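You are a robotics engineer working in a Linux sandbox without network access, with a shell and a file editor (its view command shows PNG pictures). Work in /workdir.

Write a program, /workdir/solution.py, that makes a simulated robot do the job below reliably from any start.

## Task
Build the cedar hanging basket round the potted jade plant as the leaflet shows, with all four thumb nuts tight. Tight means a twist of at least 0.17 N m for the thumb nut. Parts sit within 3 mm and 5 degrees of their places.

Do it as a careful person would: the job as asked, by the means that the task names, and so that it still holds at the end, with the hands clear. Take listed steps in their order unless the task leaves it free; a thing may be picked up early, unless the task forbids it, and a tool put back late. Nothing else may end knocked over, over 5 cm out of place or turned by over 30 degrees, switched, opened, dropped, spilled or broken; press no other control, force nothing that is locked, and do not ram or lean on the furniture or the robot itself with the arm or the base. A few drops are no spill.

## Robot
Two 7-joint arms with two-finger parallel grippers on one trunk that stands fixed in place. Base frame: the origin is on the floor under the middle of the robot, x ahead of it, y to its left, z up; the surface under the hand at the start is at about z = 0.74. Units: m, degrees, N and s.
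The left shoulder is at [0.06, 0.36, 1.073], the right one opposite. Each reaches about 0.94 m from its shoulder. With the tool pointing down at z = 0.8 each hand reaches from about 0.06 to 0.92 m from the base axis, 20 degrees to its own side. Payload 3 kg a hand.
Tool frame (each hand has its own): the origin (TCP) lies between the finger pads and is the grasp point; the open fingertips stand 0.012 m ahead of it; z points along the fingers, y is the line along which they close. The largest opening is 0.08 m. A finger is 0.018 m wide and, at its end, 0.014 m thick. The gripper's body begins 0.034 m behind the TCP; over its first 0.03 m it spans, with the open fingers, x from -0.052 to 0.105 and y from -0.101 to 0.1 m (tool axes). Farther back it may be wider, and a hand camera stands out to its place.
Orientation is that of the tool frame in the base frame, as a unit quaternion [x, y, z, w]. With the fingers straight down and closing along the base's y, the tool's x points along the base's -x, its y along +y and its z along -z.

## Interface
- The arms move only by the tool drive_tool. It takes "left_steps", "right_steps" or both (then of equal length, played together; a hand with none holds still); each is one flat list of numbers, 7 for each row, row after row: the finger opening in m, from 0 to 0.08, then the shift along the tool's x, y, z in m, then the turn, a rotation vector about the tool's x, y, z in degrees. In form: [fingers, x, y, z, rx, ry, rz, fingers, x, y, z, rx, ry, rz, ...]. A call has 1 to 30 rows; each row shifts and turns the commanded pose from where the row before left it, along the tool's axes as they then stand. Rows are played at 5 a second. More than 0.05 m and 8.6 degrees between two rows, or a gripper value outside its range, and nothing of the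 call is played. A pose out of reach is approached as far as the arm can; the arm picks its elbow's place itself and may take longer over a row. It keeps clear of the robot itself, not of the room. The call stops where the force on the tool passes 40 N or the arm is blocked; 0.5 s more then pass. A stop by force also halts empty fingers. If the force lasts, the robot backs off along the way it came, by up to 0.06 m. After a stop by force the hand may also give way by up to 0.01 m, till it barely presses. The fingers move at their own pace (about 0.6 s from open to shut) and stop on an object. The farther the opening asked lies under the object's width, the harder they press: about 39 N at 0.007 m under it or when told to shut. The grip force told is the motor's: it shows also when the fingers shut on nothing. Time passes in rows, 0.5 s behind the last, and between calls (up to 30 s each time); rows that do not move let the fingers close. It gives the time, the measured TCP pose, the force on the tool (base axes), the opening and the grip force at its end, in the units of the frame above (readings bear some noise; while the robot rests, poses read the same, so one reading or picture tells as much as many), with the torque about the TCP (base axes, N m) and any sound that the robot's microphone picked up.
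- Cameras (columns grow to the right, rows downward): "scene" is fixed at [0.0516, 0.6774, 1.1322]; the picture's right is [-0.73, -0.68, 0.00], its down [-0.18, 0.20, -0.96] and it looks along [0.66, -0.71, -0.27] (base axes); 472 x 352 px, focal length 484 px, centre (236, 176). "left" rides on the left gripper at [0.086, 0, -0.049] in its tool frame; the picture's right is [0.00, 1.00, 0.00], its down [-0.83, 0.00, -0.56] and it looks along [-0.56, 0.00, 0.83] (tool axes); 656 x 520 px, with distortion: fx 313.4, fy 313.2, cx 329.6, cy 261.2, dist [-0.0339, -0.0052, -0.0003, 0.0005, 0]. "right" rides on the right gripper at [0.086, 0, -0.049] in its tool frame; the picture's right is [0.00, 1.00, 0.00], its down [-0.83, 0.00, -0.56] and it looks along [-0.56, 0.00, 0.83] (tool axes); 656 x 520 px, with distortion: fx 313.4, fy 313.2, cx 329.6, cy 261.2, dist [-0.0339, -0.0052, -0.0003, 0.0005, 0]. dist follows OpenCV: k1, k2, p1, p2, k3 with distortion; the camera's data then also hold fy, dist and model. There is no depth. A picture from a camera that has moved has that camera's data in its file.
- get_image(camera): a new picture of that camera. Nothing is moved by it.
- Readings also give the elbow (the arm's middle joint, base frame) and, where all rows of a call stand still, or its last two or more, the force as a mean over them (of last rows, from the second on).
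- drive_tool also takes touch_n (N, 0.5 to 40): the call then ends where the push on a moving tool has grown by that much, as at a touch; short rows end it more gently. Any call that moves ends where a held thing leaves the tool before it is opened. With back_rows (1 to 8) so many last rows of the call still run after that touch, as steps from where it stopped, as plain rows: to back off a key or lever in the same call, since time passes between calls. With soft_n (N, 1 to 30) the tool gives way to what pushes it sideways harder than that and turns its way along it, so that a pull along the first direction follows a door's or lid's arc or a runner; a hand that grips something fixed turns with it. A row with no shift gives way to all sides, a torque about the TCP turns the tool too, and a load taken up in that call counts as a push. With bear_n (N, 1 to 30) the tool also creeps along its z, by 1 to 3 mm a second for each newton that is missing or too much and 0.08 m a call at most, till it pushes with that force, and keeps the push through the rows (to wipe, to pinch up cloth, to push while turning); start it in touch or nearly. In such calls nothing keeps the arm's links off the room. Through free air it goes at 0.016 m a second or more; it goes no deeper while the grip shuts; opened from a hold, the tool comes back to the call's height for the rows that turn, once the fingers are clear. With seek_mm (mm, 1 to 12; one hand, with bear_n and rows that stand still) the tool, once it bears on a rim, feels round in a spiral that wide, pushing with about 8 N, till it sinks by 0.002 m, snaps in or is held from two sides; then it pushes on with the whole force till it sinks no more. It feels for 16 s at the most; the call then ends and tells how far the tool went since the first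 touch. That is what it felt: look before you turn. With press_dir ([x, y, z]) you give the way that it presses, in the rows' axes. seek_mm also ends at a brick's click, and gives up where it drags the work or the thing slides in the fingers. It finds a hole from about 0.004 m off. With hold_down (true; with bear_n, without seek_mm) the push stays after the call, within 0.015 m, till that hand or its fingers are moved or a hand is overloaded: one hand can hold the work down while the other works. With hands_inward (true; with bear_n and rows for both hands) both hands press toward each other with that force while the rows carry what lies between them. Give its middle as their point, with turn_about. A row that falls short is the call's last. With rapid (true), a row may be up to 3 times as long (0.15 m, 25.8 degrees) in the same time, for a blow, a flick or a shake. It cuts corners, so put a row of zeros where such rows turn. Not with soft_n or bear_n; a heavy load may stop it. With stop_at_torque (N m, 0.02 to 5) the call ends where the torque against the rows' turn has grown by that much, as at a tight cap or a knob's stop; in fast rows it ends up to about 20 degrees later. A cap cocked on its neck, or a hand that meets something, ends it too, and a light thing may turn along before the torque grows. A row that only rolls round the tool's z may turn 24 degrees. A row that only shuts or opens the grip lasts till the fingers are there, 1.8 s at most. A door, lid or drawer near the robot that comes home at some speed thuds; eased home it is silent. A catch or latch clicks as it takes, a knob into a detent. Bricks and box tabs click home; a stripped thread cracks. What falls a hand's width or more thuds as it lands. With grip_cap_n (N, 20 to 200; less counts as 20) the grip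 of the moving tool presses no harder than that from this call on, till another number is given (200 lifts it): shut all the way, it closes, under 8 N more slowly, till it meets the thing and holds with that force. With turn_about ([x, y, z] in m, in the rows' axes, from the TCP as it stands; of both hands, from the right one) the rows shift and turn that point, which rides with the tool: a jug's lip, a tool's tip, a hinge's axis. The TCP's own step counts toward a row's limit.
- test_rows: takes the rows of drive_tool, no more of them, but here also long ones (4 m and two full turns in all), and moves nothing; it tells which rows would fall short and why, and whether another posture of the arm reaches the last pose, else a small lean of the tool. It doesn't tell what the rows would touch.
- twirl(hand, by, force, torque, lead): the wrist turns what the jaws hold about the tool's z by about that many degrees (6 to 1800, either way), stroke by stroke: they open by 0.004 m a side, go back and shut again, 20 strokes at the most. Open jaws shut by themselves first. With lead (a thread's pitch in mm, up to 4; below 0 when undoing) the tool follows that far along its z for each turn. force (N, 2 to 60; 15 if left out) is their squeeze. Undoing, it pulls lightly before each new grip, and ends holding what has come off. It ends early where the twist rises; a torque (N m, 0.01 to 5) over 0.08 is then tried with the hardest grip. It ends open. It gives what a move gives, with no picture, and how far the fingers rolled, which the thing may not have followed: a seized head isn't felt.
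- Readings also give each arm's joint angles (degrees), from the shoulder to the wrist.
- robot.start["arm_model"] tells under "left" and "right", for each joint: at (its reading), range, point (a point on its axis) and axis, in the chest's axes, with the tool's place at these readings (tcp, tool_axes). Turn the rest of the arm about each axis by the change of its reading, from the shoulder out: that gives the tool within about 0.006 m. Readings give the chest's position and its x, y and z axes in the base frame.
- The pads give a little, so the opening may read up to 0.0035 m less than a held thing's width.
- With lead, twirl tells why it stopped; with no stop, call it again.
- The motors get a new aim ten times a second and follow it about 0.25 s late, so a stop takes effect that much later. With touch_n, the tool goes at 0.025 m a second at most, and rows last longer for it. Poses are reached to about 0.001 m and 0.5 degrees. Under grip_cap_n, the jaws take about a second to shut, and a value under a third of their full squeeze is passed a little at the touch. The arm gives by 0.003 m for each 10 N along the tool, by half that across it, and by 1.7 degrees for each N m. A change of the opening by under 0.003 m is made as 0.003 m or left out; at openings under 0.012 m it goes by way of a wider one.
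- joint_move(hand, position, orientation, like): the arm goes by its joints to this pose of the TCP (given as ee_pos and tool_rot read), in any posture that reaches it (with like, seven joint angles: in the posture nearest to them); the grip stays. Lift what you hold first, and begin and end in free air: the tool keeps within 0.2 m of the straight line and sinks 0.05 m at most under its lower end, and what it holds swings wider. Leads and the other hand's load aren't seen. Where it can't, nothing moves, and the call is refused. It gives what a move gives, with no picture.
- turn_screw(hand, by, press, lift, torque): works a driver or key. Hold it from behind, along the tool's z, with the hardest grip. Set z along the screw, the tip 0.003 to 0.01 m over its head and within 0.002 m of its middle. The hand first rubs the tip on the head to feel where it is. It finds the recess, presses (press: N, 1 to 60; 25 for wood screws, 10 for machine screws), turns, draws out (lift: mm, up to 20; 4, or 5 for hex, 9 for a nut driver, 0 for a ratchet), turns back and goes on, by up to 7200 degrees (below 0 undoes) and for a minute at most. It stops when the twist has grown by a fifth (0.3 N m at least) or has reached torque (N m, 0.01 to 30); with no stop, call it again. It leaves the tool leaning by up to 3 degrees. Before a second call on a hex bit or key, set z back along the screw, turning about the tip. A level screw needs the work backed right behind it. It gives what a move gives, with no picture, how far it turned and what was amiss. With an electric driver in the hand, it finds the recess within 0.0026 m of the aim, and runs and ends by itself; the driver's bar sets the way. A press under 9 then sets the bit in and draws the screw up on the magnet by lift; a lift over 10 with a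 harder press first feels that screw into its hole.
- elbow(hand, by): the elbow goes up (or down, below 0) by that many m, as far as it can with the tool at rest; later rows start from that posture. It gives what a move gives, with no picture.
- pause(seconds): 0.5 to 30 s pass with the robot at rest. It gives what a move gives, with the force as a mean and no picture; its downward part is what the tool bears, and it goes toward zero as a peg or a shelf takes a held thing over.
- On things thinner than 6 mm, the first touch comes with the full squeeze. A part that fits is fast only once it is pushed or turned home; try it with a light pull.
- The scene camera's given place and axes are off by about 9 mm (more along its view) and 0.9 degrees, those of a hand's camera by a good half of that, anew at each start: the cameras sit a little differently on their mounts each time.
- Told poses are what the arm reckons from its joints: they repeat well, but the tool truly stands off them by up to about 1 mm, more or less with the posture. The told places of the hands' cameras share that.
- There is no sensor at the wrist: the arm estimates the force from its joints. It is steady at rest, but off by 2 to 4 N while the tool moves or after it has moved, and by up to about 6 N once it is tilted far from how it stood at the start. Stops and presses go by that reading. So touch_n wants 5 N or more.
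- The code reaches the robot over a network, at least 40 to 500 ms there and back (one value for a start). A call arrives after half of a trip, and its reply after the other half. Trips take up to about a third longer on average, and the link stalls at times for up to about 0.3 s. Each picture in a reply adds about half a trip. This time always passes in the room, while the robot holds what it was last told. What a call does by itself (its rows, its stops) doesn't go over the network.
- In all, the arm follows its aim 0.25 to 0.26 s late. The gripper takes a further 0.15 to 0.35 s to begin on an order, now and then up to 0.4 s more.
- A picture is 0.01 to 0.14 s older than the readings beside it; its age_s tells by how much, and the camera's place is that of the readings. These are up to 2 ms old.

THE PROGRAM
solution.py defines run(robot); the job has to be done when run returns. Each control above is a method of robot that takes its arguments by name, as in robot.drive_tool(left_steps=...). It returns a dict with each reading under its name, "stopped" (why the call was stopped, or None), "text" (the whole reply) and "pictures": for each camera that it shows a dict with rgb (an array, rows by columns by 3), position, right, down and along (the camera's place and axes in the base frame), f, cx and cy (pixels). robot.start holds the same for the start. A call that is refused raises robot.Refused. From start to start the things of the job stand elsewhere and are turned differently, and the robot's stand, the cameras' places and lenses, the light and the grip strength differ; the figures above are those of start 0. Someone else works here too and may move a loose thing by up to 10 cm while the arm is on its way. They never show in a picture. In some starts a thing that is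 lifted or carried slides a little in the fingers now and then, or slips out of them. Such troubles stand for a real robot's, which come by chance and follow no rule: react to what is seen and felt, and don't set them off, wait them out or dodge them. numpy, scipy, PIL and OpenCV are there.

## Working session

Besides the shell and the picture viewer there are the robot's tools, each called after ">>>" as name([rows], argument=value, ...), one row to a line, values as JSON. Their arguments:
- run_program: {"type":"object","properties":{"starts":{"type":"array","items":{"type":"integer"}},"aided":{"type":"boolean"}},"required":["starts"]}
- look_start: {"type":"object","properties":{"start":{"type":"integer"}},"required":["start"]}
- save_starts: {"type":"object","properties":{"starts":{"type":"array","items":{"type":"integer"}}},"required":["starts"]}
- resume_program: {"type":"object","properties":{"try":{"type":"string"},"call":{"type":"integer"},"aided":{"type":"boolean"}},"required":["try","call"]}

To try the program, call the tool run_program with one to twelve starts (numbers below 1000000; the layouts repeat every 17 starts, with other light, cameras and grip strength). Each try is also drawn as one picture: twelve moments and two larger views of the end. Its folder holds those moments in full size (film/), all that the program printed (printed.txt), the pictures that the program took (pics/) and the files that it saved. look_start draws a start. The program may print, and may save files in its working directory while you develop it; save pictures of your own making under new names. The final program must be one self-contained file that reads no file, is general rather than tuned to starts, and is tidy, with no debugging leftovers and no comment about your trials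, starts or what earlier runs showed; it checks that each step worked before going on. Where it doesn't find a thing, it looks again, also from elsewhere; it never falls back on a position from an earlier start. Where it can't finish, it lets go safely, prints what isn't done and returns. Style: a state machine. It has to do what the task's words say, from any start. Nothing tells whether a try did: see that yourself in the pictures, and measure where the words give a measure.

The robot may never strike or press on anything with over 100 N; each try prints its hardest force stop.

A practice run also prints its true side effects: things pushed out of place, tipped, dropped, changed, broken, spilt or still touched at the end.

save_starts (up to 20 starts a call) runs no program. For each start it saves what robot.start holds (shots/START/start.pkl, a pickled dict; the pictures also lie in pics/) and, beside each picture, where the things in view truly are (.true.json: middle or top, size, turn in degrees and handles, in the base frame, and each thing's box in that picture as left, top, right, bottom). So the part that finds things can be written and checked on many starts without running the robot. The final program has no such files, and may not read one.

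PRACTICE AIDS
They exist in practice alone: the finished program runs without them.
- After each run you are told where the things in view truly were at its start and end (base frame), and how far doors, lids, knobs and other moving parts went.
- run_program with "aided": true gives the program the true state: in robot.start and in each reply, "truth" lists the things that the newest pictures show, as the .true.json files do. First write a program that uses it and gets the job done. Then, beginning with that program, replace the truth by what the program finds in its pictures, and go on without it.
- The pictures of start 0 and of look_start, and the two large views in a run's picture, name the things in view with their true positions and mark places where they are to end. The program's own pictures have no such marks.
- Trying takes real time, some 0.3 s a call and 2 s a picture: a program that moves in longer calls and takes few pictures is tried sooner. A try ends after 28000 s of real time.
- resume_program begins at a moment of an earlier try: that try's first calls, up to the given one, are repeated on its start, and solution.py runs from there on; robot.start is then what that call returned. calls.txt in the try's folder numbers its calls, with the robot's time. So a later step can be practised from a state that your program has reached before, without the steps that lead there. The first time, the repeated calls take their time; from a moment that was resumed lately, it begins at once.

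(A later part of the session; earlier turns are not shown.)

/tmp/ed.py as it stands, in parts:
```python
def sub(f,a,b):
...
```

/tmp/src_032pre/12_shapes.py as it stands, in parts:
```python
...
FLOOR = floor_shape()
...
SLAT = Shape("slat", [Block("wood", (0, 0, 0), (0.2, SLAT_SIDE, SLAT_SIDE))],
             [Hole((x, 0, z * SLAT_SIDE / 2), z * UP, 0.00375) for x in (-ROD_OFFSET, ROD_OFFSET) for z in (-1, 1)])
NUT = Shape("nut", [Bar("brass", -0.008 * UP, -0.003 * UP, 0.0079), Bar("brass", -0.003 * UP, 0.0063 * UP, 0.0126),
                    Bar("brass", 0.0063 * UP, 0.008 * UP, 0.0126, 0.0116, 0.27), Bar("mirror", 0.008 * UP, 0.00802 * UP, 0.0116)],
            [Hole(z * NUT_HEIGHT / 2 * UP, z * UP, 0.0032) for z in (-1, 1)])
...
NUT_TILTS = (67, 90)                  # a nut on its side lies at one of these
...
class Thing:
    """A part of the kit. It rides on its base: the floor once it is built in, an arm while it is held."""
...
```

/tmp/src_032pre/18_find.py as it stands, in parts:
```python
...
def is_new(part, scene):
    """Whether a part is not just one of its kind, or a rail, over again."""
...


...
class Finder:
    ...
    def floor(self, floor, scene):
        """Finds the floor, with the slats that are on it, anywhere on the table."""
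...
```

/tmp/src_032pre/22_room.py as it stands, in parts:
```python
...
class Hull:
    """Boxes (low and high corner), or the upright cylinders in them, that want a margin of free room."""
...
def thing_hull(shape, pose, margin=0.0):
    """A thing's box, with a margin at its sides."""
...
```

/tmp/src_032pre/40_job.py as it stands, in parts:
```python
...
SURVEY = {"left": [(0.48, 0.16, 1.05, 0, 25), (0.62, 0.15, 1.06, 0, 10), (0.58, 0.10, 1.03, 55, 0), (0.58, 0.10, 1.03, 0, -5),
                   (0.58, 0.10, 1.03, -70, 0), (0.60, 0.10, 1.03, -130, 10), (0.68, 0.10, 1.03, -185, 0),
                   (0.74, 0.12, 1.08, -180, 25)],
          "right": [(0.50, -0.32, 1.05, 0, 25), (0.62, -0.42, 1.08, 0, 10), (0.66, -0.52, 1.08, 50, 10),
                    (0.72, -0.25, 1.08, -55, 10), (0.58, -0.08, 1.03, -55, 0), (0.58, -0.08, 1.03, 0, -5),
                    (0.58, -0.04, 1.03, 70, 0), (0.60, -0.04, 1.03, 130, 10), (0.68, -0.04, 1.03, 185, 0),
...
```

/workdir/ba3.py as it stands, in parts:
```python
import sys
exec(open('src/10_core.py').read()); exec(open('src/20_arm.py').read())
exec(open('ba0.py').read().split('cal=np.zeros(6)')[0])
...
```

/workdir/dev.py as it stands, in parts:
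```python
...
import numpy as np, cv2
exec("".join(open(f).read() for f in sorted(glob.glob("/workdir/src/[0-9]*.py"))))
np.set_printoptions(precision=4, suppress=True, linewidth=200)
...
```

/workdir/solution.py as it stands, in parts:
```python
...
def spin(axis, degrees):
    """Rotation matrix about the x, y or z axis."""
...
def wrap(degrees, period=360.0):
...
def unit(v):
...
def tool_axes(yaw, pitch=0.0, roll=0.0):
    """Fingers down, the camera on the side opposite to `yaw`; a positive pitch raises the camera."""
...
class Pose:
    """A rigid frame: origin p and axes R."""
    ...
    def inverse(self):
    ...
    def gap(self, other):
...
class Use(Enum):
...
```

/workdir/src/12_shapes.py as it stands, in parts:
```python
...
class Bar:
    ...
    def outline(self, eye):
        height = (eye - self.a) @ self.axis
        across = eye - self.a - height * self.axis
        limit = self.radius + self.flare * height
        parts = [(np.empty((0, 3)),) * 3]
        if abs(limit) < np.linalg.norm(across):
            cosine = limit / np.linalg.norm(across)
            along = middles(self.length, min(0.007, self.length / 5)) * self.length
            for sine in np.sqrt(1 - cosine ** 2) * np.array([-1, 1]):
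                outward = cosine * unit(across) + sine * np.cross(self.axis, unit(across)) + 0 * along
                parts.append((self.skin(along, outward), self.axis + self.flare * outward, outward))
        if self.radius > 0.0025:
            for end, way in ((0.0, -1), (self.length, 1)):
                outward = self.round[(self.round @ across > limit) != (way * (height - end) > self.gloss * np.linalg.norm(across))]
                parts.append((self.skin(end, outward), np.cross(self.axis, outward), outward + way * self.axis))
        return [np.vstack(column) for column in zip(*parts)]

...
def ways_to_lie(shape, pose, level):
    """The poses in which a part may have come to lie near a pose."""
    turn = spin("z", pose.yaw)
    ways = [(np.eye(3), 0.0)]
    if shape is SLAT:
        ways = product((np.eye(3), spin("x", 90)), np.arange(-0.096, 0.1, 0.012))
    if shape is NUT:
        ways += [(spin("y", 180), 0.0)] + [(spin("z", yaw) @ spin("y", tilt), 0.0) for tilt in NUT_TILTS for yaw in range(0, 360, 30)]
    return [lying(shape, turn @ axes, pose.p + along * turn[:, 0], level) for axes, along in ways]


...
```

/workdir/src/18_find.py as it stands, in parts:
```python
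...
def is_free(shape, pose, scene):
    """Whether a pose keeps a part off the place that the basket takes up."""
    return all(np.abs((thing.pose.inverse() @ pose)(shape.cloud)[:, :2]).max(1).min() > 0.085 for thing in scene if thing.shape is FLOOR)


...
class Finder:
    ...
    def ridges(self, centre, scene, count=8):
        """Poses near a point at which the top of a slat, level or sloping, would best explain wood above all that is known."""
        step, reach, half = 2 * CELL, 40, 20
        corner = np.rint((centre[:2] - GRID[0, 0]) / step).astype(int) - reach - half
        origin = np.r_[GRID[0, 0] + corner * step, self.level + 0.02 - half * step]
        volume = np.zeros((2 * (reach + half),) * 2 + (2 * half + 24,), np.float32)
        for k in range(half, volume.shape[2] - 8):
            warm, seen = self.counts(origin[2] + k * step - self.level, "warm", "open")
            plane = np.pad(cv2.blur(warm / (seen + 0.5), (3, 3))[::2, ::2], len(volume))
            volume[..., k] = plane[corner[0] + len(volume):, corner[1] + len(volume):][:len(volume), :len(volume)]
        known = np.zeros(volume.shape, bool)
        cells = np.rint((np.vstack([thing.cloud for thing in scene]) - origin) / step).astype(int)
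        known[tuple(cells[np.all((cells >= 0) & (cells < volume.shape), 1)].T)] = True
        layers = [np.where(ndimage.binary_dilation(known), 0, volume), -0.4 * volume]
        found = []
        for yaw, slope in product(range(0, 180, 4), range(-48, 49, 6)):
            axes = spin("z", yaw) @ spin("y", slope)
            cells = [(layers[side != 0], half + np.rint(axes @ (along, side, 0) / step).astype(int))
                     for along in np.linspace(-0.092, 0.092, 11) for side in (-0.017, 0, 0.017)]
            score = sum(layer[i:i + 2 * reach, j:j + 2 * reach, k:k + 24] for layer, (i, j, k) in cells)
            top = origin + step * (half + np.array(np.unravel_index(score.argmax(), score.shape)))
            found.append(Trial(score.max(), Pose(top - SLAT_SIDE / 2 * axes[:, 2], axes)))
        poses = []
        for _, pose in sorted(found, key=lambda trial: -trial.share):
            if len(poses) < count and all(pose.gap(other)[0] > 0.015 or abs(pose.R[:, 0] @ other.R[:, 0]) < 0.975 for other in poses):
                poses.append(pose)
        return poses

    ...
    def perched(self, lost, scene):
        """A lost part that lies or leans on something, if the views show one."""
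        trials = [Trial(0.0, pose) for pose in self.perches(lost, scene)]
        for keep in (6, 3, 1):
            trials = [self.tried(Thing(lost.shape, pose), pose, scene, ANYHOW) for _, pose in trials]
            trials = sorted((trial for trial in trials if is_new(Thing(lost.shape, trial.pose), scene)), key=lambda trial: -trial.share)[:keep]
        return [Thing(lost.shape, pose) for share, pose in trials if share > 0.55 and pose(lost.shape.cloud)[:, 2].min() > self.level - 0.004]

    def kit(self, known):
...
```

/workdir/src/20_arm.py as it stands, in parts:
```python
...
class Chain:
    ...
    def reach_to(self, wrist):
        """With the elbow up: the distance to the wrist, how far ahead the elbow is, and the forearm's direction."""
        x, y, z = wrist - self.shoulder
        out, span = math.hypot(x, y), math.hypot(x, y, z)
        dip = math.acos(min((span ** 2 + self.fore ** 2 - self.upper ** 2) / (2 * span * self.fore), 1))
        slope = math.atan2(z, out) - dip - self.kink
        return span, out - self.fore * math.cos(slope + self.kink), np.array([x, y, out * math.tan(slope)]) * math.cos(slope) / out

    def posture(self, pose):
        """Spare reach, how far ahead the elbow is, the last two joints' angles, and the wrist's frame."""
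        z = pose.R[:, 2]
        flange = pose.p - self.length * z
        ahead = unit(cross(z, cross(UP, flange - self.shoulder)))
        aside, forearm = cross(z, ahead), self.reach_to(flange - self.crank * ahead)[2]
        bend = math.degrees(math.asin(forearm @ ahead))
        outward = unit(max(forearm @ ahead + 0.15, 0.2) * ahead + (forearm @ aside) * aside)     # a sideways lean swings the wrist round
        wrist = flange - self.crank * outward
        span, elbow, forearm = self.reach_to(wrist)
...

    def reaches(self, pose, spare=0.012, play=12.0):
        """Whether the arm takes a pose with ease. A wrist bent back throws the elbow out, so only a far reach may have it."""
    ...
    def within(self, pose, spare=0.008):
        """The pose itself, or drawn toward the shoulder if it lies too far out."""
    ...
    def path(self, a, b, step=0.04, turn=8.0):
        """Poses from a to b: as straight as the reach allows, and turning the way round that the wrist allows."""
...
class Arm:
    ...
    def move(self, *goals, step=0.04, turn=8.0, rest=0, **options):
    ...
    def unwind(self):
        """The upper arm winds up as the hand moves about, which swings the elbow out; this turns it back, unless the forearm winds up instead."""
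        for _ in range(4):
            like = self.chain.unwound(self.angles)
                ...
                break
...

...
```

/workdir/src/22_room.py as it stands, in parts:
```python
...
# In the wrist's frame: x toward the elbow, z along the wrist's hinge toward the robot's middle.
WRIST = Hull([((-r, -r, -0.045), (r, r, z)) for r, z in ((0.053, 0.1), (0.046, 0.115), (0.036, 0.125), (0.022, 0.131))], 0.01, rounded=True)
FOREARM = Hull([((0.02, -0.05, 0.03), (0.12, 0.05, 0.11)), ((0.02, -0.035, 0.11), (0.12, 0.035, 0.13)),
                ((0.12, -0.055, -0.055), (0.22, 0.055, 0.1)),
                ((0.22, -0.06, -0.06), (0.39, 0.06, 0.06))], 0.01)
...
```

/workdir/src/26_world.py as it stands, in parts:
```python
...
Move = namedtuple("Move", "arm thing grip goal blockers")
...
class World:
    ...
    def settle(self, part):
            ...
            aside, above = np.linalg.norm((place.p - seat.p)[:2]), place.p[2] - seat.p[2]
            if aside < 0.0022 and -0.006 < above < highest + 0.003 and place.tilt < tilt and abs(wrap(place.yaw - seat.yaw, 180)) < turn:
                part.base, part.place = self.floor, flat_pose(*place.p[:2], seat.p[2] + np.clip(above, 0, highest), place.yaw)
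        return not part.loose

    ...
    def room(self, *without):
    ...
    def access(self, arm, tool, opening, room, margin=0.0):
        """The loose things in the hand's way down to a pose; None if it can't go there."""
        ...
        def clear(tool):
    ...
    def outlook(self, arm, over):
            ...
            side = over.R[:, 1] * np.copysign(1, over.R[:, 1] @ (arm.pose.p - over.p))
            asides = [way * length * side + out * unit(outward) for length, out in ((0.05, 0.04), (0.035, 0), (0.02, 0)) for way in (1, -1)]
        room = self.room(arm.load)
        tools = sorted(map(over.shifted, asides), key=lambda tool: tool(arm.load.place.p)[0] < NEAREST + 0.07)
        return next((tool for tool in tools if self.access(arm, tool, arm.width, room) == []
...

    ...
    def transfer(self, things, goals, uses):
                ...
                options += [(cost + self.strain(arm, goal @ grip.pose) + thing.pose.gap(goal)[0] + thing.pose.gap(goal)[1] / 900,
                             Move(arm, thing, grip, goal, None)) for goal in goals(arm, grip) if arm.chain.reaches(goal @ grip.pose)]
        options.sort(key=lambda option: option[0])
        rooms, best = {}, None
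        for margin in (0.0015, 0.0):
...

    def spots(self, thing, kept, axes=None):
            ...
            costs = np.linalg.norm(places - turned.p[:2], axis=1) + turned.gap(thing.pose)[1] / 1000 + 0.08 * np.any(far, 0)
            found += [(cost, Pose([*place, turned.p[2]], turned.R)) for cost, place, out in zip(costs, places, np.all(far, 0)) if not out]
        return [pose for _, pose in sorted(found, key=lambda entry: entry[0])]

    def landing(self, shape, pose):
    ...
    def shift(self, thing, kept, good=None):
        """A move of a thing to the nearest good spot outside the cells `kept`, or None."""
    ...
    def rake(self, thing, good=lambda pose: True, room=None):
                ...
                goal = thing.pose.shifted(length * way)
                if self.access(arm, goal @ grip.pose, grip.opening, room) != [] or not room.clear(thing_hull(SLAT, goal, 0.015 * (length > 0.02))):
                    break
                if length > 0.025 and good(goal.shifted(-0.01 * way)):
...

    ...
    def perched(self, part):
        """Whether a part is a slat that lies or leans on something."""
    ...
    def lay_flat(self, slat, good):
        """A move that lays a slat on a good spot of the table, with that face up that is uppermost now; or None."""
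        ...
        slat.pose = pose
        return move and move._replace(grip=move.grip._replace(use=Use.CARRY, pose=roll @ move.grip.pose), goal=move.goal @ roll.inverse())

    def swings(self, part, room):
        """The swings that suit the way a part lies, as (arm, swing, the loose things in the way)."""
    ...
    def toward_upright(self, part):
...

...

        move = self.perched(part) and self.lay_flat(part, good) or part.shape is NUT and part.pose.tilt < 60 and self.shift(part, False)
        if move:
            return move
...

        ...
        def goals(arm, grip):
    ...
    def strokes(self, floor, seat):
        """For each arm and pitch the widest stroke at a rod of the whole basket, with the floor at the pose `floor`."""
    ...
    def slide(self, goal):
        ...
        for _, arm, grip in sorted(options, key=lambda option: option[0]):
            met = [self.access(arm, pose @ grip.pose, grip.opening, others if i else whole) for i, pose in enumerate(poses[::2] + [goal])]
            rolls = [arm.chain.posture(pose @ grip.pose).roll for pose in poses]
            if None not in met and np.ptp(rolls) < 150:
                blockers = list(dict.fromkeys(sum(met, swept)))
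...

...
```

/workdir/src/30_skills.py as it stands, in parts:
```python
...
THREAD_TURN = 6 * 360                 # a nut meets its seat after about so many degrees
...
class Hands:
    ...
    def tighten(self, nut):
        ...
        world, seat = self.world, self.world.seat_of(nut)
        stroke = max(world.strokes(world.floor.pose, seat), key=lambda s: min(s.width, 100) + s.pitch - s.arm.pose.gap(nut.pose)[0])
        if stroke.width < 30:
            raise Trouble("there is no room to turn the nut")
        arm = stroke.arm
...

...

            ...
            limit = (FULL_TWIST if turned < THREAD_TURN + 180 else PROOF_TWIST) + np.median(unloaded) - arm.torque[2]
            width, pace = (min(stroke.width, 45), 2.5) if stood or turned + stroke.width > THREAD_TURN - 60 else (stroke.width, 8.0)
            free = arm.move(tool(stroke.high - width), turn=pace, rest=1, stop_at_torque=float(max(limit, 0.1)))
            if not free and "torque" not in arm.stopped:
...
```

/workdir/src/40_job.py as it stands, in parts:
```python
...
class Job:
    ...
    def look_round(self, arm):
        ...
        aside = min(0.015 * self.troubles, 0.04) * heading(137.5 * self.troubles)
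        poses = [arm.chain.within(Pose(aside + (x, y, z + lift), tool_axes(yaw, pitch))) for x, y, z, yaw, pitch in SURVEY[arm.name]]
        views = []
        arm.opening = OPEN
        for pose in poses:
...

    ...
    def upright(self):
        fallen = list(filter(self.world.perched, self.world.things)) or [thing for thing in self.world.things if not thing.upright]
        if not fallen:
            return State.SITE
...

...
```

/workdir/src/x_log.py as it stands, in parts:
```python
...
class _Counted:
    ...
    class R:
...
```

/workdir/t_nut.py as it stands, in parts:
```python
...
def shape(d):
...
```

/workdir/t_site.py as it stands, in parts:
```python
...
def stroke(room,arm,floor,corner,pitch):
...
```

```bash
cd /workdir && pkill -f t_near; cp -r src /tmp/src_037pre && cat > /tmp/wrap.py <<'EOF'
import sys
sys.path.insert(0,'/tmp')
from ed import sub
S='/workdir/src/'
sub(S+'12_shapes.py', """                outward = self.round[(self.round @ across > limit) != (way * (height - end) > self.gloss * np.linalg.norm(across))]
""", """                faces_eye = way * (height - end) > self.gloss * np.linalg.norm(across)
                outward = self.round[(self.round @ across > limit) != faces_eye]
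""")
sub(S+'12_shapes.py', """        ways += [(spin("y", 180), 0.0)] + [(spin("z", yaw) @ spin("y", tilt), 0.0) for tilt in NUT_TILTS for yaw in range(0, 360, 30)]
""", """        ways += [(spin("y", 180), 0.0)]
        ways += [(spin("z", yaw) @ spin("y", tilt), 0.0) for tilt in NUT_TILTS for yaw in range(0, 360, 30)]
""")
sub(S+'18_find.py', """    return all(np.abs((thing.pose.inverse() @ pose)(shape.cloud)[:, :2]).max(1).min() > 0.085 for thing in scene if thing.shape is FLOOR)
""", """    floors = [thing.pose for thing in scene if thing.shape is FLOOR]
    return all(np.abs((floor.inverse() @ pose)(shape.cloud)[:, :2]).max(1).min() > 0.085 for floor in floors)
""")
sub(S+'18_find.py', """            if len(poses) < count and all(pose.gap(other)[0] > 0.015 or abs(pose.R[:, 0] @ other.R[:, 0]) < 0.975 for other in poses):
""", """            apart = all(pose.gap(other)[0] > 0.015 or abs(pose.R[:, 0] @ other.R[:, 0]) < 0.975 for other in poses)
            if apart and len(poses) < count:
""")
sub(S+'18_find.py', """            trials = sorted((trial for trial in trials if is_new(Thing(lost.shape, trial.pose), scene)), key=lambda trial: -trial.share)[:keep]
        return [Thing(lost.shape, pose) for share, pose in trials if share > 0.55 and pose(lost.shape.cloud)[:, 2].min() > self.level - 0.004]
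""", """            trials = [trial for trial in trials if is_new(Thing(lost.shape, trial.pose), scene)]
            trials = sorted(trials, key=lambda trial: -trial.share)[:keep]
        return [Thing(lost.shape, pose) for share, pose in trials
                if share > 0.55 and pose(lost.shape.cloud)[:, 2].min() > self.level - 0.004]
""")
sub(S+'20_arm.py', """        return span, out - self.fore * math.cos(slope + self.kink), np.array([x, y, out * math.tan(slope)]) * math.cos(slope) / out
""", """        forearm = np.array([x, y, out * math.tan(slope)]) * math.cos(slope) / out
        return span, out - self.fore * math.cos(slope + self.kink), forearm
""")
sub(S+'20_arm.py', """        outward = unit(max(forearm @ ahead + 0.15, 0.2) * ahead + (forearm @ aside) * aside)     # a sideways lean swings the wrist round
""", """        # A sideways lean swings the wrist round.
        outward = unit(max(forearm @ ahead + 0.15, 0.2) * ahead + (forearm @ aside) * aside)
""")
sub(S+'20_arm.py', '''        """The upper arm winds up as the hand moves about, which swings the elbow out; this turns it back, unless the forearm winds up instead."""
''', '''        """The upper arm winds up as the hand moves about, which swings the elbow out.
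        This turns it back, unless the forearm winds up instead."""
''')
sub(S+'22_room.py', """WRIST = Hull([((-r, -r, -0.045), (r, r, z)) for r, z in ((0.053, 0.1), (0.046, 0.115), (0.036, 0.125), (0.022, 0.131))], 0.01, rounded=True)
""", """WRIST = Hull([((-r, -r, -0.045), (r, r, z)) for r, z in ((0.053, 0.1), (0.046, 0.115), (0.036, 0.125), (0.022, 0.131))],
             0.01, rounded=True)
""")
sub(S+'26_world.py', """            if aside < 0.0022 and -0.006 < above < highest + 0.003 and place.tilt < tilt and abs(wrap(place.yaw - seat.yaw, 180)) < turn:
""", """            square = place.tilt < tilt and abs(wrap(place.yaw - seat.yaw, 180)) < turn
            if square and aside < 0.0022 and -0.006 < above < highest + 0.003:
""")
sub(S+'26_world.py', """            asides = [way * length * side + out * unit(outward) for length, out in ((0.05, 0.04), (0.035, 0), (0.02, 0)) for way in (1, -1)]
""", """            asides = [way * length * side + out * unit(outward)
                      for length, out in ((0.05, 0.04), (0.035, 0), (0.02, 0)) for way in (1, -1)]
""")
sub(S+'26_world.py', """                             Move(arm, thing, grip, goal, None)) for goal in goals(arm, grip) if arm.chain.reaches(goal @ grip.pose)]
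""", """                             Move(arm, thing, grip, goal, None))
                            for goal in goals(arm, grip) if arm.chain.reaches(goal @ grip.pose)]
""")
sub(S+'26_world.py', """            found += [(cost, Pose([*place, turned.p[2]], turned.R)) for cost, place, out in zip(costs, places, np.all(far, 0)) if not out]
""", """            found += [(cost, Pose([*place, turned.p[2]], turned.R))
                      for cost, place, out in zip(costs, places, np.all(far, 0)) if not out]
""")
sub(S+'26_world.py', """                if self.access(arm, goal @ grip.pose, grip.opening, room) != [] or not room.clear(thing_hull(SLAT, goal, 0.015 * (length > 0.02))):
""", """                if (self.access(arm, goal @ grip.pose, grip.opening, room) != []
                        or not room.clear(thing_hull(SLAT, goal, 0.015 * (length > 0.02)))):
""")
sub(S+'26_world.py', """        return move and move._replace(grip=move.grip._replace(use=Use.CARRY, pose=roll @ move.grip.pose), goal=move.goal @ roll.inverse())
""", """        return move and move._replace(grip=move.grip._replace(use=Use.CARRY, pose=roll @ move.grip.pose),
                                      goal=move.goal @ roll.inverse())
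""")
sub(S+'26_world.py', """        move = self.perched(part) and self.lay_flat(part, good) or part.shape is NUT and part.pose.tilt < 60 and self.shift(part, False)
""", """        move = (self.perched(part) and self.lay_flat(part, good)
                or part.shape is NUT and part.pose.tilt < 60 and self.shift(part, False))
""")
sub(S+'26_world.py', """            met = [self.access(arm, pose @ grip.pose, grip.opening, others if i else whole) for i, pose in enumerate(poses[::2] + [goal])]
""", """            met = [self.access(arm, pose @ grip.pose, grip.opening, others if i else whole)
                   for i, pose in enumerate(poses[::2] + [goal])]
""")
sub(S+'30_skills.py', """        stroke = max(world.strokes(world.floor.pose, seat), key=lambda s: min(s.width, 100) + s.pitch - s.arm.pose.gap(nut.pose)[0])
""", """        stroke = max(world.strokes(world.floor.pose, seat),
                     key=lambda s: min(s.width, 100) + s.pitch - s.arm.pose.gap(nut.pose)[0])
""")
sub(S+'30_skills.py', """            width, pace = (min(stroke.width, 45), 2.5) if stood or turned + stroke.width > THREAD_TURN - 60 else (stroke.width, 8.0)
""", """            nearly_down = stood or turned + stroke.width > THREAD_TURN - 60
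            width, pace = (min(stroke.width, 45), 2.5) if nearly_down else (stroke.width, 8.0)
""")
sub(S+'40_job.py', """        poses = [arm.chain.within(Pose(aside + (x, y, z + lift), tool_axes(yaw, pitch))) for x, y, z, yaw, pitch in SURVEY[arm.name]]
""", """        poses = [arm.chain.within(Pose(aside + (x, y, z + lift), tool_axes(yaw, pitch)))
                 for x, y, z, yaw, pitch in SURVEY[arm.name]]
""")
sub(S+'40_job.py', """        fallen = list(filter(self.world.perched, self.world.things)) or [thing for thing in self.world.things if not thing.upright]
""", """        things = self.world.things
        fallen = list(filter(self.world.perched, things)) or [thing for thing in things if not thing.upright]
""")
EOF
python3 /tmp/wrap.py; grep -n "^.\{131,\}" src/[0-9]*.py; sed -n 96,112p src/40_job.py; ./mk.sh src/x_opt.py; grep -n "MOST_TROUBLES" solution.py; cat src/x_log.py
```

```text
            self.world = World(self.arms, finder.level, things, *finder.surroundings(things))
            self.hands = Hands(self.world)
        return State.UPRIGHT

    def upright(self):
        things = self.world.things
        fallen = list(filter(self.world.perched, things)) or [thing for thing in things if not thing.upright]
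        if not fallen:
            return State.SITE
        self.hands.perform(self.world.toward_upright(fallen[0]))
        return State.UPRIGHT

    def site(self):
        move = self.world.toward_site()
        if move is None:
            return State.SLATS
        self.hands.perform(move)
2355:MOST_TROUBLES = 25
2393:                if state is State.STOP or self.troubles >= MOST_TROUBLES or self.searches >= MOST_SEARCHES:
2628:MOST_TROUBLES = 10


import pickle, time, builtins, os, copy, traceback
_LOG = open("log.txt", "w")
_CLOCK = [0.0]; _CALLS = [0]; _JOB = []; _TRUTH = [None]
def log(*a):
    _LOG.write("%7.1f " % _CLOCK[0] + " ".join(str(x) for x in a) + "\n"); _LOG.flush()
np.set_printoptions(precision=4, suppress=True, linewidth=200)
_read, _fit, _locate, _watch = Arm.read, fit, Hands.locate, Hands.watch
_COUNT = [0]
_NAMES = {"floor": "basket floor", "slat": "cedar slat", "plant": "potted jade plant", "hanger": "basket hanger", "nut": "thumb nut"}
def _look2(self):
    r = self.robot.get_image(camera=self.name)
    v = View(r["pictures"][self.name], self.pose, self.width, self.lens)
    _COUNT[0] += 1; v.number = _COUNT[0]; _TRUTH[0] = r.get("truth")
    pic = dict(r["pictures"][self.name]); pic["rgb"] = cv2.imencode(".png", pic["rgb"], [cv2.IMWRITE_PNG_COMPRESSION, 1])[1]
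    l = self.lens; told = self.pose; self.pose = v.tool
    W = _JOB[0].world if _JOB else None
    world = [(t.shape.name, t.pose.p, t.pose.R) for t in W.things] if W else []
    held = [i for i, t in enumerate(W.things) if t is self.load] if W else []
    pickle.dump(dict(hand=self.name, picture=pic, p=told.p, R=told.R, width=self.width, truth=r.get("truth"), clock=_CLOCK[0], world=world, held=held,
                     lens=(l.mount.p, l.mount.R, l.told_axes, l.balance)), open("v%03d.pkl" % _COUNT[0], "wb"))
    log("  look", _COUNT[0], self.name)
    return v
def _read2(self, reply):
    _read(self, reply); _CLOCK[0] = reply["clock"]
    extra = {k: v for k, v in reply.items() if not k.startswith(("left", "right", "chest")) and k not in ("stops so far", "text", "pictures", "truth", "clock", "stopped", "arm_model", "scene")}
    log("    .", _CALLS[0], self.name[0], self.pose.p, "yaw %.1f tilt %.1f" % (wrap(self.pose.yaw + 180), 180 - self.pose.tilt), "F", np.array(reply[self.name + "_contact_force"]), "Tz %.2f" % self.torque[2], "w", self.width, "g%.0f" % reply[self.name + "_gripper_force"],
        "q", np.round(reply[self.name + '_joint angles']).astype(int), "el %.2f" % ((np.array(reply[self.name + "_elbow"]) - self.chain.shoulder) @ heading(bearing(self.chain.posture(self.pose).wrist.p - self.chain.shoulder) + 90)), "STOP " + str(self.stopped) if self.stopped else "", extra or "",
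        {k: v for k, v in reply.items() if "short" in k} or "")
def truth_of(thing):
    T = [t for t in (_TRUTH[0] or []) if t["name"] == _NAMES[thing.shape.name]]
    if not T: return ""
    t = min(T, key=lambda t: np.linalg.norm(thing.middle - t["centre"]))
    return "ERR %s yaw %.1f tilt %.1f/%s" % (np.round(1000 * (thing.middle - t["centre"]), 1), wrap(thing.pose.yaw - t["yaw"], 180), thing.pose.tilt, t["tilt"])
_QUIET = [False]
def fit(thing, views, *a, **k):
    before = thing.pose; r = _fit(thing, views, *a, **k)
    if not _QUIET[0]:
        t = before.twist_to(thing.pose)
        log("      fit", thing.shape.name, "held" if k.get("frame") else [v.number for v in views], "%.2f/%d" % r, "by", np.round(1000 * t[:3], 1), np.round(np.degrees(t[3:]), 1), truth_of(thing))
    return r
Arm.look, Arm.read = _look2, _read2
def _traced(cls, name, show=lambda *a, **k: "", after=None):
    old = getattr(cls, name)
    def new(self, *a, **k):
        log(name.upper(), show(*a, **k)); r = old(self, *a, **k)
        if after: log("  ->", name, after(r))
        return r
    setattr(cls, name, new)
def _say(m): return "%s %s %s %s yaw %.0f -> %s yaw %.0f open %.3f" % (m.arm.name, m.grip.use.name, m.thing.shape.name, m.thing.pose.p, m.thing.pose.yaw, m.goal.p, m.goal.yaw, m.grip.opening)
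for _n in ("perform", "build_in", "start_nut"): _traced(Hands, _n, _say)
_traced(Hands, "line_up", after=lambda r: np.round(1000 * r, 2))
_traced(Hands, "tighten", lambda nut: nut.pose.p)
_traced(Hands, "put_away")
_SHAPES = {s.name: s for s in KIT}
def _dump(job, state):
    W = job.world
    if not W or any(a.load for a in job.arms): return
    pickle.dump(dict(state=state, level=W.level, free=np.packbits(W.free), fixed=W.fixed.astype(np.float32), goal=W.goal and (W.goal.p, W.goal.R), troubles=job.troubles,
                     things=[(t.shape.name, t.place.p, t.place.R, t.base is not None, t in W.tight) for t in W.things],
                     arms=[(a.pose.p, a.pose.R, a.opening, a.lens.mount.p, a.lens.mount.R, a.lens.told_axes, a.lens.balance) for a in job.arms], start=job.start),
                open("s%04d.pkl" % _CALLS[0], "wb"))
def _stated(name):
    old = getattr(Job, name)
    def new(self):
        log("STATE", name, "call", _CALLS[0]); _dump(self, name.upper()); _QUIET[0] = name == "survey"; t = time.process_time()
        try: return old(self)
        except (Trouble, self.robot.Refused) as e:
            log("TROUBLE", e, "|", " ".join("%s:%d" % (f.name, f.lineno) for f in traceback.extract_tb(e.__traceback__)[1:] if f.name != "new")); raise
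        finally:
            if name == "survey" and self.world:
                for x in self.world.things: log("      ", x.shape.name, x.pose.p, "%.0f %.0f" % (x.pose.yaw, x.pose.tilt), "built" if x.base else "")
    setattr(Job, name, new)
for _s in State:
    if _s is not State.DONE: _stated(_s.name.lower())
class _Counted:
    def __init__(self, robot): self._r = robot
    def __getattr__(self, name):
        x = getattr(self._r, name)
        if name in ("start", "Refused"): return x
        def call(*a, **k):
            _CALLS[0] += 1
            return x(*a, **k)
        return call
def restore(robot, path):
    d = pickle.load(open(path, "rb")); now = robot.start
    class R:
        start = d["start"]
    job = Job(R); job.robot = robot; job.start = d["start"]; job.troubles = d["troubles"]
    for a, (p, R_, o, mp, mR, ta, b) in zip(job.arms, d["arms"]):
        a.robot = robot; a.angles = np.array(now[a.name + "_joint angles"], float); a.aim = a.pose = Pose(p, R_); a.opening = a.width = o; a.lens.mount = Pose(mp, mR); a.lens.told_axes = ta; a.lens.balance = b
    things = [Thing(_SHAPES[n], Pose(p, R_)) for n, p, R_, _, _ in d["things"]]
    W = job.world = World(job.arms, d["level"], things, np.unpackbits(d["free"])[:GRID[..., 0].size].reshape(GRID.shape[:2]) > 0, d["fixed"].astype(float))
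    for t, x in zip(things, d["things"]):
        t.base = W.floor if x[3] else None
        if x[4]: W.tight.append(t)
    W.goal = d["goal"] and Pose(*d["goal"]); job.hands = Hands(W)
    return job, State[d["state"]]
RESUME = None; EXPERIMENT = None
def run(robot):
    robot = _Counted(robot)
    if RESUME:
        job, state = restore(robot, RESUME); _CALLS[0] = int(RESUME[-8:-4])
    else:
        job, state = Job(robot), State.SURVEY
        job.start = {k: v for k, v in robot.start.items() if k not in ("truth", "pictures")}
        job.start["pictures"] = {h: {k: v for k, v in robot.start["pictures"][h].items() if k != "rgb"} for h in HANDS}
    _JOB.append(job)
    try: EXPERIMENT(job, state) if EXPERIMENT else job.run(state)
    finally: log("END cpu %.0f" % time.process_time())
```

>>> run_program(starts=[2045,2046,2047,2043,2044,2048,2049,2050])

```text
start 2045: the program ran to its end; ended at 878 s after 506 calls; force stops 0; side effects: none; picture: runs/037_start2045/film.png
truly, at the start (base frame, m): basket floor middle [0.71, -0.127, 0.793], turned -93.0 degrees; cedar slat middle [0.419, 0.006, 0.75], turned 47.0 degrees; cedar slat middle [0.567, 0.11, 0.75], turned -113.0 degrees; cedar slat middle [0.69, 0.106, 0.75], turned -92.0 degrees; cedar slat middle [0.731, 0.135, 0.75], turned -88.0 degrees; cedar slat middle [0.783, 0.174, 0.75], turned -83.0 degrees; cedar slat middle [0.837, 0.135, 0.75], turned -89.0 degrees; potted jade plant middle [0.579, -0.317, 0.818], turned -100.0 degrees; basket hanger middle [0.709, -0.502, 0.862], turned -88.0 degrees; thumb nut middle [0.542, -0.149, 0.748], turned -171.0 degrees; thumb nut middle [0.449, -0.112, 0.748], turned -143.0 degrees; thumb nut middle [0.692, -0.315, 0.748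], turned -162.0 degrees; thumb nut middle [0.574, -0.212, 0.748], turned 18.0 degrees; young elephant ear middle [0.59, 0.461, 0.872], turned 0.0 degrees; young money tree middle [0.705, 0.46, 0.856], turned 0.0 degrees; nursery pack middle [0.705, 0.47, 0.777], turned -90.0 degrees
truly, at the end (base frame, m): basket floor middle [0.571, -0.139, 0.793], turned -95.0 degrees; cedar slat middle [0.491, -0.133, 0.782], turned 85.0 degrees; cedar slat middle [0.651, -0.145, 0.782], turned -95.0 degrees; cedar slat middle [0.69, 0.106, 0.75], turned -92.0 degrees; cedar slat middle [0.731, 0.135, 0.75], turned -88.0 degrees; cedar slat middle [0.577, -0.059, 0.802], turned -5.0 degrees; cedar slat middle [0.837, 0.135, 0.75], turned -89.0 degrees; potted jade plant middle [0.497, -0.395, 0.787], turned -60.0 degrees; basket hanger middle [0.709, -0.502, 0.862], turned -88.0 degrees; thumb nut middle [0.39, -0.151, 0.748], turned -172.0 degrees; thumb nut middle [0.391, -0.299, 0.748], turned -143.0 degrees; thumb nut middle [0.692, -0.315, 0.748], turned -162.0 degrees; thumb nut middle [0.39, -0.21, 0.748], turned 18.0 degrees; watering stake middle [0.585, 0.588, 0.808], turned -90.0 degrees; young elephant ear middle [0.59, 0.461, 0.872], turned 0.0 degrees; young money tree middle [0.705, 0.46, 0.856], turned 0.0 degrees
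Trouble (stack the slats): the plant is not where it should be
Trouble (find the parts): not found: plant
Trouble (find the parts): not found: plant
Trouble (find the parts): not found: plant
Trouble (find the parts): not found: plant
Trouble (find the parts): not found: plant
Not done: 3 x slat not built in
Not done: 1 x plant not built in
Not done: 1 x hanger not built in
Not done: 4 x nut not built in
Not done: 4 x nut not tight

start 2046: the program ran to its end; ended at 1805 s after 693 calls; force stops 0; side effects: none; picture: runs/037_start2046/film.png
truly, at the start (base frame, m): basket floor middle [0.731, -0.135, 0.793], turned -90.0 degrees; cedar slat middle [0.44, 0.128, 0.75], turned 143.0 degrees; cedar slat middle [0.589, 0.128, 0.75], turned -85.0 degrees; cedar slat middle [0.706, 0.218, 0.75], turned 87.0 degrees; cedar slat middle [0.545, -0.152, 0.75], turned 83.0 degrees; cedar slat middle [0.771, 0.085, 0.75], turned -81.0 degrees; cedar slat middle [0.837, 0.162, 0.75], turned -86.0 degrees; potted jade plant middle [0.46, -0.352, 0.818], turned -180.0 degrees; basket hanger middle [0.78, -0.478, 0.862], turned 66.0 degrees; thumb nut middle [0.648, 0.223, 0.748], turned 88.0 degrees; thumb nut middle [0.759, -0.27, 0.748], turned 161.0 degrees; thumb nut middle [0.828, -0.311, 0.748], turned -52.0 degrees; thumb nut middle [0.663, -0.285, 0.748], turned -113.0 degrees; young elephant ear middle [0.59, 0.461, 0.872], turned 0.0 degrees; young money tree middle [0.705, 0.46, 0.856], turned 0.0 degrees; moss pole middle [0.645, 0.588, 0.857], turned -90.0 degrees
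truly, at the end (base frame, m): basket floor middle [0.545, -0.121, 0.793], turned -93.0 degrees; cedar slat middle [0.625, -0.126, 0.782], turned 87.0 degrees; cedar slat middle [0.465, -0.116, 0.782], turned -94.0 degrees; cedar slat middle [0.55, -0.041, 0.802], turned -3.0 degrees; cedar slat middle [0.541, -0.2, 0.802], turned 176.0 degrees; cedar slat middle [0.465, -0.116, 0.822], turned 87.0 degrees; cedar slat middle [0.624, -0.126, 0.822], turned -94.0 degrees; potted jade plant middle [0.547, -0.12, 0.83], turned 87.0 degrees; basket hanger middle [0.546, -0.122, 0.953], turned 87.0 degrees; thumb nut middle [0.63, -0.046, 0.843], turned 54.0 degrees; thumb nut middle [0.47, -0.036, 0.843], turned 72.0 degrees; thumb nut middle [0.461, -0.196, 0.843], turned -84.0 degrees; thumb nut middle [0.62, -0.205, 0.843], turned -137.0 degrees; young elephant ear middle [0.59, 0.461, 0.872], turned 0.0 degrees; young money tree middle [0.705, 0.46, 0.856], turned 0.0 degrees; nursery pack middle [0.705, 0.47, 0.777], turned -90.0 degrees
Trouble (stack the slats): the slat lies otherwise than was thought

start 2047: the program ran to its end; ended at 2119 s after 738 calls; force stops 0; side effects: none; picture: runs/037_start2047/film.png
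truly, at the start (base frame, m): basket floor middle [0.729, -0.102, 0.793], turned -90.0 degrees; cedar slat middle [0.575, 0.135, 0.75], turned -88.0 degrees; cedar slat middle [0.624, 0.116, 0.75], turned -89.0 degrees; cedar slat middle [0.682, 0.151, 0.75], turned -91.0 degrees; cedar slat middle [0.733, 0.121, 0.75], turned -87.0 degrees; cedar slat middle [0.789, 0.129, 0.75], turned -88.0 degrees; cedar slat middle [0.841, 0.149, 0.75], turned -93.0 degrees; potted jade plant middle [0.625, -0.338, 0.818], turned 115.0 degrees; basket hanger middle [0.908, -0.423, 0.862], turned 98.0 degrees; thumb nut middle [0.529, 0.113, 0.748], turned -163.0 degrees; thumb nut middle [0.553, 0.004, 0.748], turned -102.0 degrees; thumb nut middle [0.584, -0.148, 0.748], turned 51.0 degrees; thumb nut middle [0.561, -0.204, 0.748], turned -88.0 degrees; young elephant ear middle [0.59, 0.461, 0.872], turned 0.0 degrees; young money tree middle [0.705, 0.46, 0.856], turned 0.0 degrees
truly, at the end (base frame, m): basket floor middle [0.529, -0.139, 0.793], turned -92.0 degrees; cedar slat middle [0.449, -0.137, 0.782], turned -91.0 degrees; cedar slat middle [0.609, -0.142, 0.782], turned -92.0 degrees; cedar slat middle [0.531, -0.06, 0.802], turned 178.0 degrees; cedar slat middle [0.526, -0.22, 0.802], turned 178.0 degrees; cedar slat middle [0.45, -0.137, 0.822], turned -92.0 degrees; cedar slat middle [0.609, -0.142, 0.822], turned 88.0 degrees; potted jade plant middle [0.528, -0.138, 0.83], turned 89.0 degrees; basket hanger middle [0.529, -0.14, 0.953], turned 88.0 degrees; thumb nut middle [0.447, -0.217, 0.843], turned 151.0 degrees; thumb nut middle [0.611, -0.062, 0.843], turned -138.0 degrees; thumb nut middle [0.451, -0.057, 0.843], turned 77.0 degrees; thumb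 nut middle [0.607, -0.222, 0.843], turned -144.0 degrees; moss pole middle [0.645, 0.588, 0.857], turned -90.0 degrees; watering stake middle [0.585, 0.588, 0.808], turned -90.0 degrees; young elephant ear middle [0.59, 0.461, 0.872], turned 0.0 degrees

start 2043: the program ran to its end; ended at 1976 s after 729 calls; force stops 0; side effects: none; picture: runs/037_start2043/film.png
truly, at the start (base frame, m): basket floor middle [0.706, -0.125, 0.793], turned -96.0 degrees; cedar slat middle [0.478, 0.128, 0.75], turned 157.0 degrees; cedar slat middle [0.629, 0.177, 0.75], turned -94.0 degrees; cedar slat middle [0.688, 0.117, 0.75], turned -90.0 degrees; cedar slat middle [0.75, 0.132, 0.75], turned -91.0 degrees; cedar slat middle [0.793, 0.105, 0.75], turned 89.0 degrees; cedar slat middle [0.835, 0.127, 0.75], turned -89.0 degrees; potted jade plant middle [0.485, -0.338, 0.818], turned -8.0 degrees; basket hanger middle [0.776, -0.48, 0.862], turned -179.0 degrees; thumb nut middle [0.524, -0.087, 0.748], turned 22.0 degrees; thumb nut middle [0.791, -0.271, 0.748], turned -96.0 degrees; thumb nut middle [0.829, -0.349, 0.748], turned 143.0 degrees; thumb nut middle [0.522, -0.205, 0.748], turned 18.0 degrees; young elephant ear middle [0.59, 0.461, 0.872], turned 0.0 degrees; young money tree middle [0.705, 0.46, 0.856], turned 0.0 degrees; nursery pack middle [0.705, 0.47, 0.777], turned -90.0 degrees
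truly, at the end (base frame, m): basket floor middle [0.562, -0.113, 0.793], turned -104.0 degrees; cedar slat middle [0.64, -0.132, 0.782], turned 76.0 degrees; cedar slat middle [0.582, -0.036, 0.802], turned -14.0 degrees; cedar slat middle [0.484, -0.094, 0.782], turned -103.0 degrees; cedar slat middle [0.543, -0.19, 0.802], turned -14.0 degrees; cedar slat middle [0.485, -0.094, 0.822], turned 76.0 degrees; cedar slat middle [0.64, -0.131, 0.822], turned -103.0 degrees; potted jade plant middle [0.563, -0.113, 0.83], turned -103.0 degrees; basket hanger middle [0.562, -0.114, 0.953], turned -104.0 degrees; thumb nut middle [0.503, -0.016, 0.843], turned -48.0 degrees; thumb nut middle [0.621, -0.209, 0.843], turned -64.0 degrees; thumb nut middle [0.466, -0.172, 0.843], turned 123.0 degrees; thumb nut middle [0.659, -0.054, 0.843], turned -137.0 degrees; moss pole middle [0.645, 0.588, 0.857], turned -90.0 degrees; watering stake middle [0.585, 0.588, 0.808], turned -90.0 degrees; young elephant ear middle [0.59, 0.461, 0.872], turned 0.0 degrees

start 2044: the program ran to its end; ended at 1781 s after 696 calls; force stops 0; side effects: none; picture: runs/037_start2044/film.png
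truly, at the start (base frame, m): basket floor middle [0.721, -0.159, 0.793], turned -89.0 degrees; cedar slat middle [0.391, 0.066, 0.75], turned -92.0 degrees; cedar slat middle [0.511, 0.12, 0.75], turned 110.0 degrees; cedar slat middle [0.609, 0.09, 0.75], turned 89.0 degrees; cedar slat middle [0.715, 0.172, 0.75], turned -85.0 degrees; cedar slat middle [0.78, 0.155, 0.75], turned -82.0 degrees; cedar slat middle [0.835, 0.127, 0.75], turned -90.0 degrees; potted jade plant middle [0.596, -0.379, 0.818], turned 115.0 degrees; basket hanger middle [0.891, -0.41, 0.862], turned 166.0 degrees; thumb nut middle [0.583, -0.279, 0.748], turned 96.0 degrees; thumb nut middle [0.583, -0.196, 0.748], turned -65.0 degrees; thumb nut middle [0.495, -0.067, 0.748], turned 133.0 degrees; thumb nut middle [0.551, -0.031, 0.748], turned -62.0 degrees; young elephant ear middle [0.59, 0.461, 0.872], turned 0.0 degrees; young money tree middle [0.705, 0.46, 0.856], turned 0.0 degrees; nursery pack middle [0.705, 0.47, 0.777], turned -90.0 degrees
truly, at the end (base frame, m): basket floor middle [0.56, -0.116, 0.793], turned -90.0 degrees; cedar slat middle [0.48, -0.116, 0.782], turned -90.0 degrees; cedar slat middle [0.64, -0.117, 0.782], turned 90.0 degrees; cedar slat middle [0.561, -0.036, 0.802], turned -1.0 degrees; cedar slat middle [0.559, -0.196, 0.802], turned 179.0 degrees; cedar slat middle [0.48, -0.116, 0.822], turned -90.0 degrees; cedar slat middle [0.639, -0.116, 0.822], turned -90.0 degrees; potted jade plant middle [0.56, -0.117, 0.83], turned 90.0 degrees; basket hanger middle [0.561, -0.117, 0.953], turned 90.0 degrees; thumb nut middle [0.639, -0.197, 0.843], turned 73.0 degrees; thumb nut middle [0.479, -0.196, 0.843], turned -102.0 degrees; thumb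 nut middle [0.48, -0.036, 0.843], turned 167.0 degrees; thumb nut middle [0.64, -0.037, 0.843], turned -119.0 degrees; young elephant ear middle [0.59, 0.461, 0.872], turned 0.0 degrees; young money tree middle [0.705, 0.46, 0.856], turned 0.0 degrees; nursery pack middle [0.705, 0.47, 0.777], turned -90.0 degrees

start 2048: the program ran to its end; ended at 2048 s after 832 calls; force stops 0; side effects: none; picture: runs/037_start2048/film.png
truly, at the start (base frame, m): basket floor middle [0.793, -0.178, 0.793], turned -88.0 degrees; cedar slat middle [0.767, -0.049, 0.75], turned -180.0 degrees; cedar slat middle [0.655, 0.196, 0.75], turned -92.0 degrees; cedar slat middle [0.519, -0.004, 0.75], turned -45.0 degrees; cedar slat middle [0.751, 0.105, 0.75], turned -82.0 degrees; cedar slat middle [0.834, 0.165, 0.75], turned 88.0 degrees; cedar slat middle [0.903, 0.092, 0.75], turned -87.0 degrees; potted jade plant middle [0.539, -0.402, 0.818], turned -114.0 degrees; basket hanger middle [0.807, -0.505, 0.862], turned 103.0 degrees; thumb nut middle [0.865, -0.36, 0.748], turned 56.0 degrees; thumb nut middle [0.633, -0.092, 0.748], turned -107.0 degrees; thumb nut middle [0.657, -0.268, 0.748], turned -59.0 degrees; thumb nut middle [0.625, -0.199, 0.748], turned 60.0 degrees; young elephant ear middle [0.64, 0.411, 0.872], turned 0.0 degrees; young money tree middle [0.755, 0.41, 0.856], turned 0.0 degrees; nursery pack middle [0.755, 0.42, 0.777], turned -90.0 degrees
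truly, at the end (base frame, m): basket floor middle [0.546, -0.06, 0.793], turned -97.0 degrees; cedar slat middle [0.537, -0.139, 0.802], turned 173.0 degrees; cedar slat middle [0.625, -0.07, 0.782], turned -97.0 degrees; cedar slat middle [0.466, -0.05, 0.782], turned -97.0 degrees; cedar slat middle [0.555, 0.019, 0.802], turned -7.0 degrees; cedar slat middle [0.625, -0.07, 0.822], turned 83.0 degrees; cedar slat middle [0.467, -0.05, 0.822], turned -97.0 degrees; potted jade plant middle [0.545, -0.06, 0.83], turned -97.0 degrees; basket hanger middle [0.546, -0.061, 0.953], turned 83.0 degrees; thumb nut middle [0.457, -0.13, 0.843], turned 22.0 degrees; thumb nut middle [0.476, 0.029, 0.843], turned -168.0 degrees; thumb nut middle [0.635, 0.01, 0.843], turned -62.0 degrees; thumb nut middle [0.615, -0.149, 0.843], turned 36.0 degrees; moss pole middle [0.695, 0.538, 0.857], turned -90.0 degrees; young elephant ear middle [0.64, 0.411, 0.872], turned 0.0 degrees; cane block middle [0.665, 0.538, 0.759], turned -90.0 degrees
Trouble (put the nuts on and tighten them): the right hand was stopped: stopped in row 6 (right hand): the held thing left the tool; the commanded pose is now the measured one

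start 2049: the program ran to its end; ended at 2036 s after 790 calls; force stops 0; side effects: none; picture: runs/037_start2049/film.png
truly, at the start (base frame, m): basket floor middle [0.753, -0.099, 0.793], turned 91.0 degrees; cedar slat middle [0.56, 0.243, 0.75], turned 78.0 degrees; cedar slat middle [0.667, 0.13, 0.75], turned -96.0 degrees; cedar slat middle [0.455, 0.067, 0.75], turned -6.0 degrees; cedar slat middle [0.728, 0.169, 0.75], turned -95.0 degrees; cedar slat middle [0.782, 0.155, 0.75], turned -96.0 degrees; cedar slat middle [0.84, 0.14, 0.75], turned -83.0 degrees; potted jade plant middle [0.516, -0.292, 0.818], turned 86.0 degrees; basket hanger middle [0.858, -0.436, 0.862], turned 63.0 degrees; thumb nut middle [0.564, -0.042, 0.748], turned 171.0 degrees; thumb nut middle [0.658, -0.311, 0.748], turned 68.0 degrees; thumb nut middle [0.521, -0.159, 0.748], turned -15.0 degrees; thumb nut middle [0.615, -0.104, 0.748], turned -91.0 degrees; young elephant ear middle [0.59, 0.511, 0.872], turned 0.0 degrees; young money tree middle [0.705, 0.51, 0.856], turned 0.0 degrees; nursery pack middle [0.705, 0.52, 0.777], turned -90.0 degrees
truly, at the end (base frame, m): basket floor middle [0.55, -0.058, 0.793], turned 82.0 degrees; cedar slat middle [0.561, 0.021, 0.802], turned -8.0 degrees; cedar slat middle [0.539, -0.138, 0.802], turned 172.0 degrees; cedar slat middle [0.471, -0.047, 0.782], turned -98.0 degrees; cedar slat middle [0.63, -0.068, 0.782], turned -98.0 degrees; cedar slat middle [0.63, -0.069, 0.822], turned -98.0 degrees; cedar slat middle [0.471, -0.047, 0.822], turned -98.0 degrees; potted jade plant middle [0.55, -0.057, 0.83], turned 82.0 degrees; basket hanger middle [0.551, -0.059, 0.953], turned -98.0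 degrees; thumb nut middle [0.64, 0.011, 0.843], turned 121.0 degrees; thumb nut middle [0.619, -0.148, 0.843], turned 49.0 degrees; thumb nut middle [0.46, -0.127, 0.843], turned -128.0 degrees; thumb nut middle [0.482, 0.032, 0.843], turned -151.0 degrees; young elephant ear middle [0.59, 0.511, 0.872], turned 0.0 degrees; young money tree middle [0.705, 0.51, 0.856], turned 0.0 degrees; nursery pack middle [0.705, 0.52, 0.777], turned -90.0 degrees

start 2050: the program ran to its end; ended at 2092 s after 788 calls; force stops 0; side effects: none; picture: runs/037_start2050/film.png
truly, at the start (base frame, m): basket floor middle [0.704, -0.114, 0.793], turned 168.0 degrees; cedar slat middle [0.546, 0.203, 0.75], turned 91.0 degrees; cedar slat middle [0.446, 0.058, 0.75], turned 114.0 degrees; cedar slat middle [0.672, 0.14, 0.75], turned -93.0 degrees; cedar slat middle [0.732, 0.15, 0.75], turned -93.0 degrees; cedar slat middle [0.78, 0.122, 0.75], turned -90.0 degrees; cedar slat middle [0.826, 0.148, 0.75], turned -86.0 degrees; potted jade plant middle [0.512, -0.374, 0.818], turned 46.0 degrees; basket hanger middle [0.88, -0.435, 0.862], turned -89.0 degrees; thumb nut middle [0.615, 0.132, 0.748], turned 134.0 degrees; thumb nut middle [0.748, -0.304, 0.748], turned -12.0 degrees; thumb nut middle [0.492, -0.068, 0.748], turned 84.0 degrees; thumb nut middle [0.659, -0.287, 0.748], turned -41.0 degrees; young elephant ear middle [0.59, 0.461, 0.872], turned 0.0 degrees; young money tree middle [0.705, 0.46, 0.856], turned 0.0 degrees; nursery pack middle [0.705, 0.47, 0.777], turned -90.0 degrees
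truly, at the end (base frame, m): basket floor middle [0.567, -0.116, 0.793], turned 174.0 degrees; cedar slat middle [0.488, -0.108, 0.802], turned 84.0 degrees; cedar slat middle [0.575, -0.037, 0.782], turned 174.0 degrees; cedar slat middle [0.559, -0.195, 0.782], turned 174.0 degrees; cedar slat middle [0.647, -0.124, 0.802], turned -96.0 degrees; cedar slat middle [0.576, -0.037, 0.822], turned 174.0 degrees; cedar slat middle [0.56, -0.195, 0.822], turned 174.0 degrees; potted jade plant middle [0.568, -0.118, 0.83], turned -6.0 degrees; basket hanger middle [0.568, -0.117, 0.953], turned 174.0 degrees; thumb nut middle [0.655, -0.045, 0.843], turned 89.0 degrees; thumb nut middle [0.479, -0.187, 0.843], turned -44.0 degrees; thumb nut middle [0.496, -0.028, 0.843], turned 84.0 degrees; thumb nut middle [0.638, -0.204, 0.843], turned -79.0 degrees; young elephant ear middle [0.59, 0.461, 0.872], turned 0.0 degrees; nursery pack middle [0.705, 0.47, 0.777], turned -90.0 degrees
Trouble (bring the basket's floor within reach): the slat is not where it should be
```

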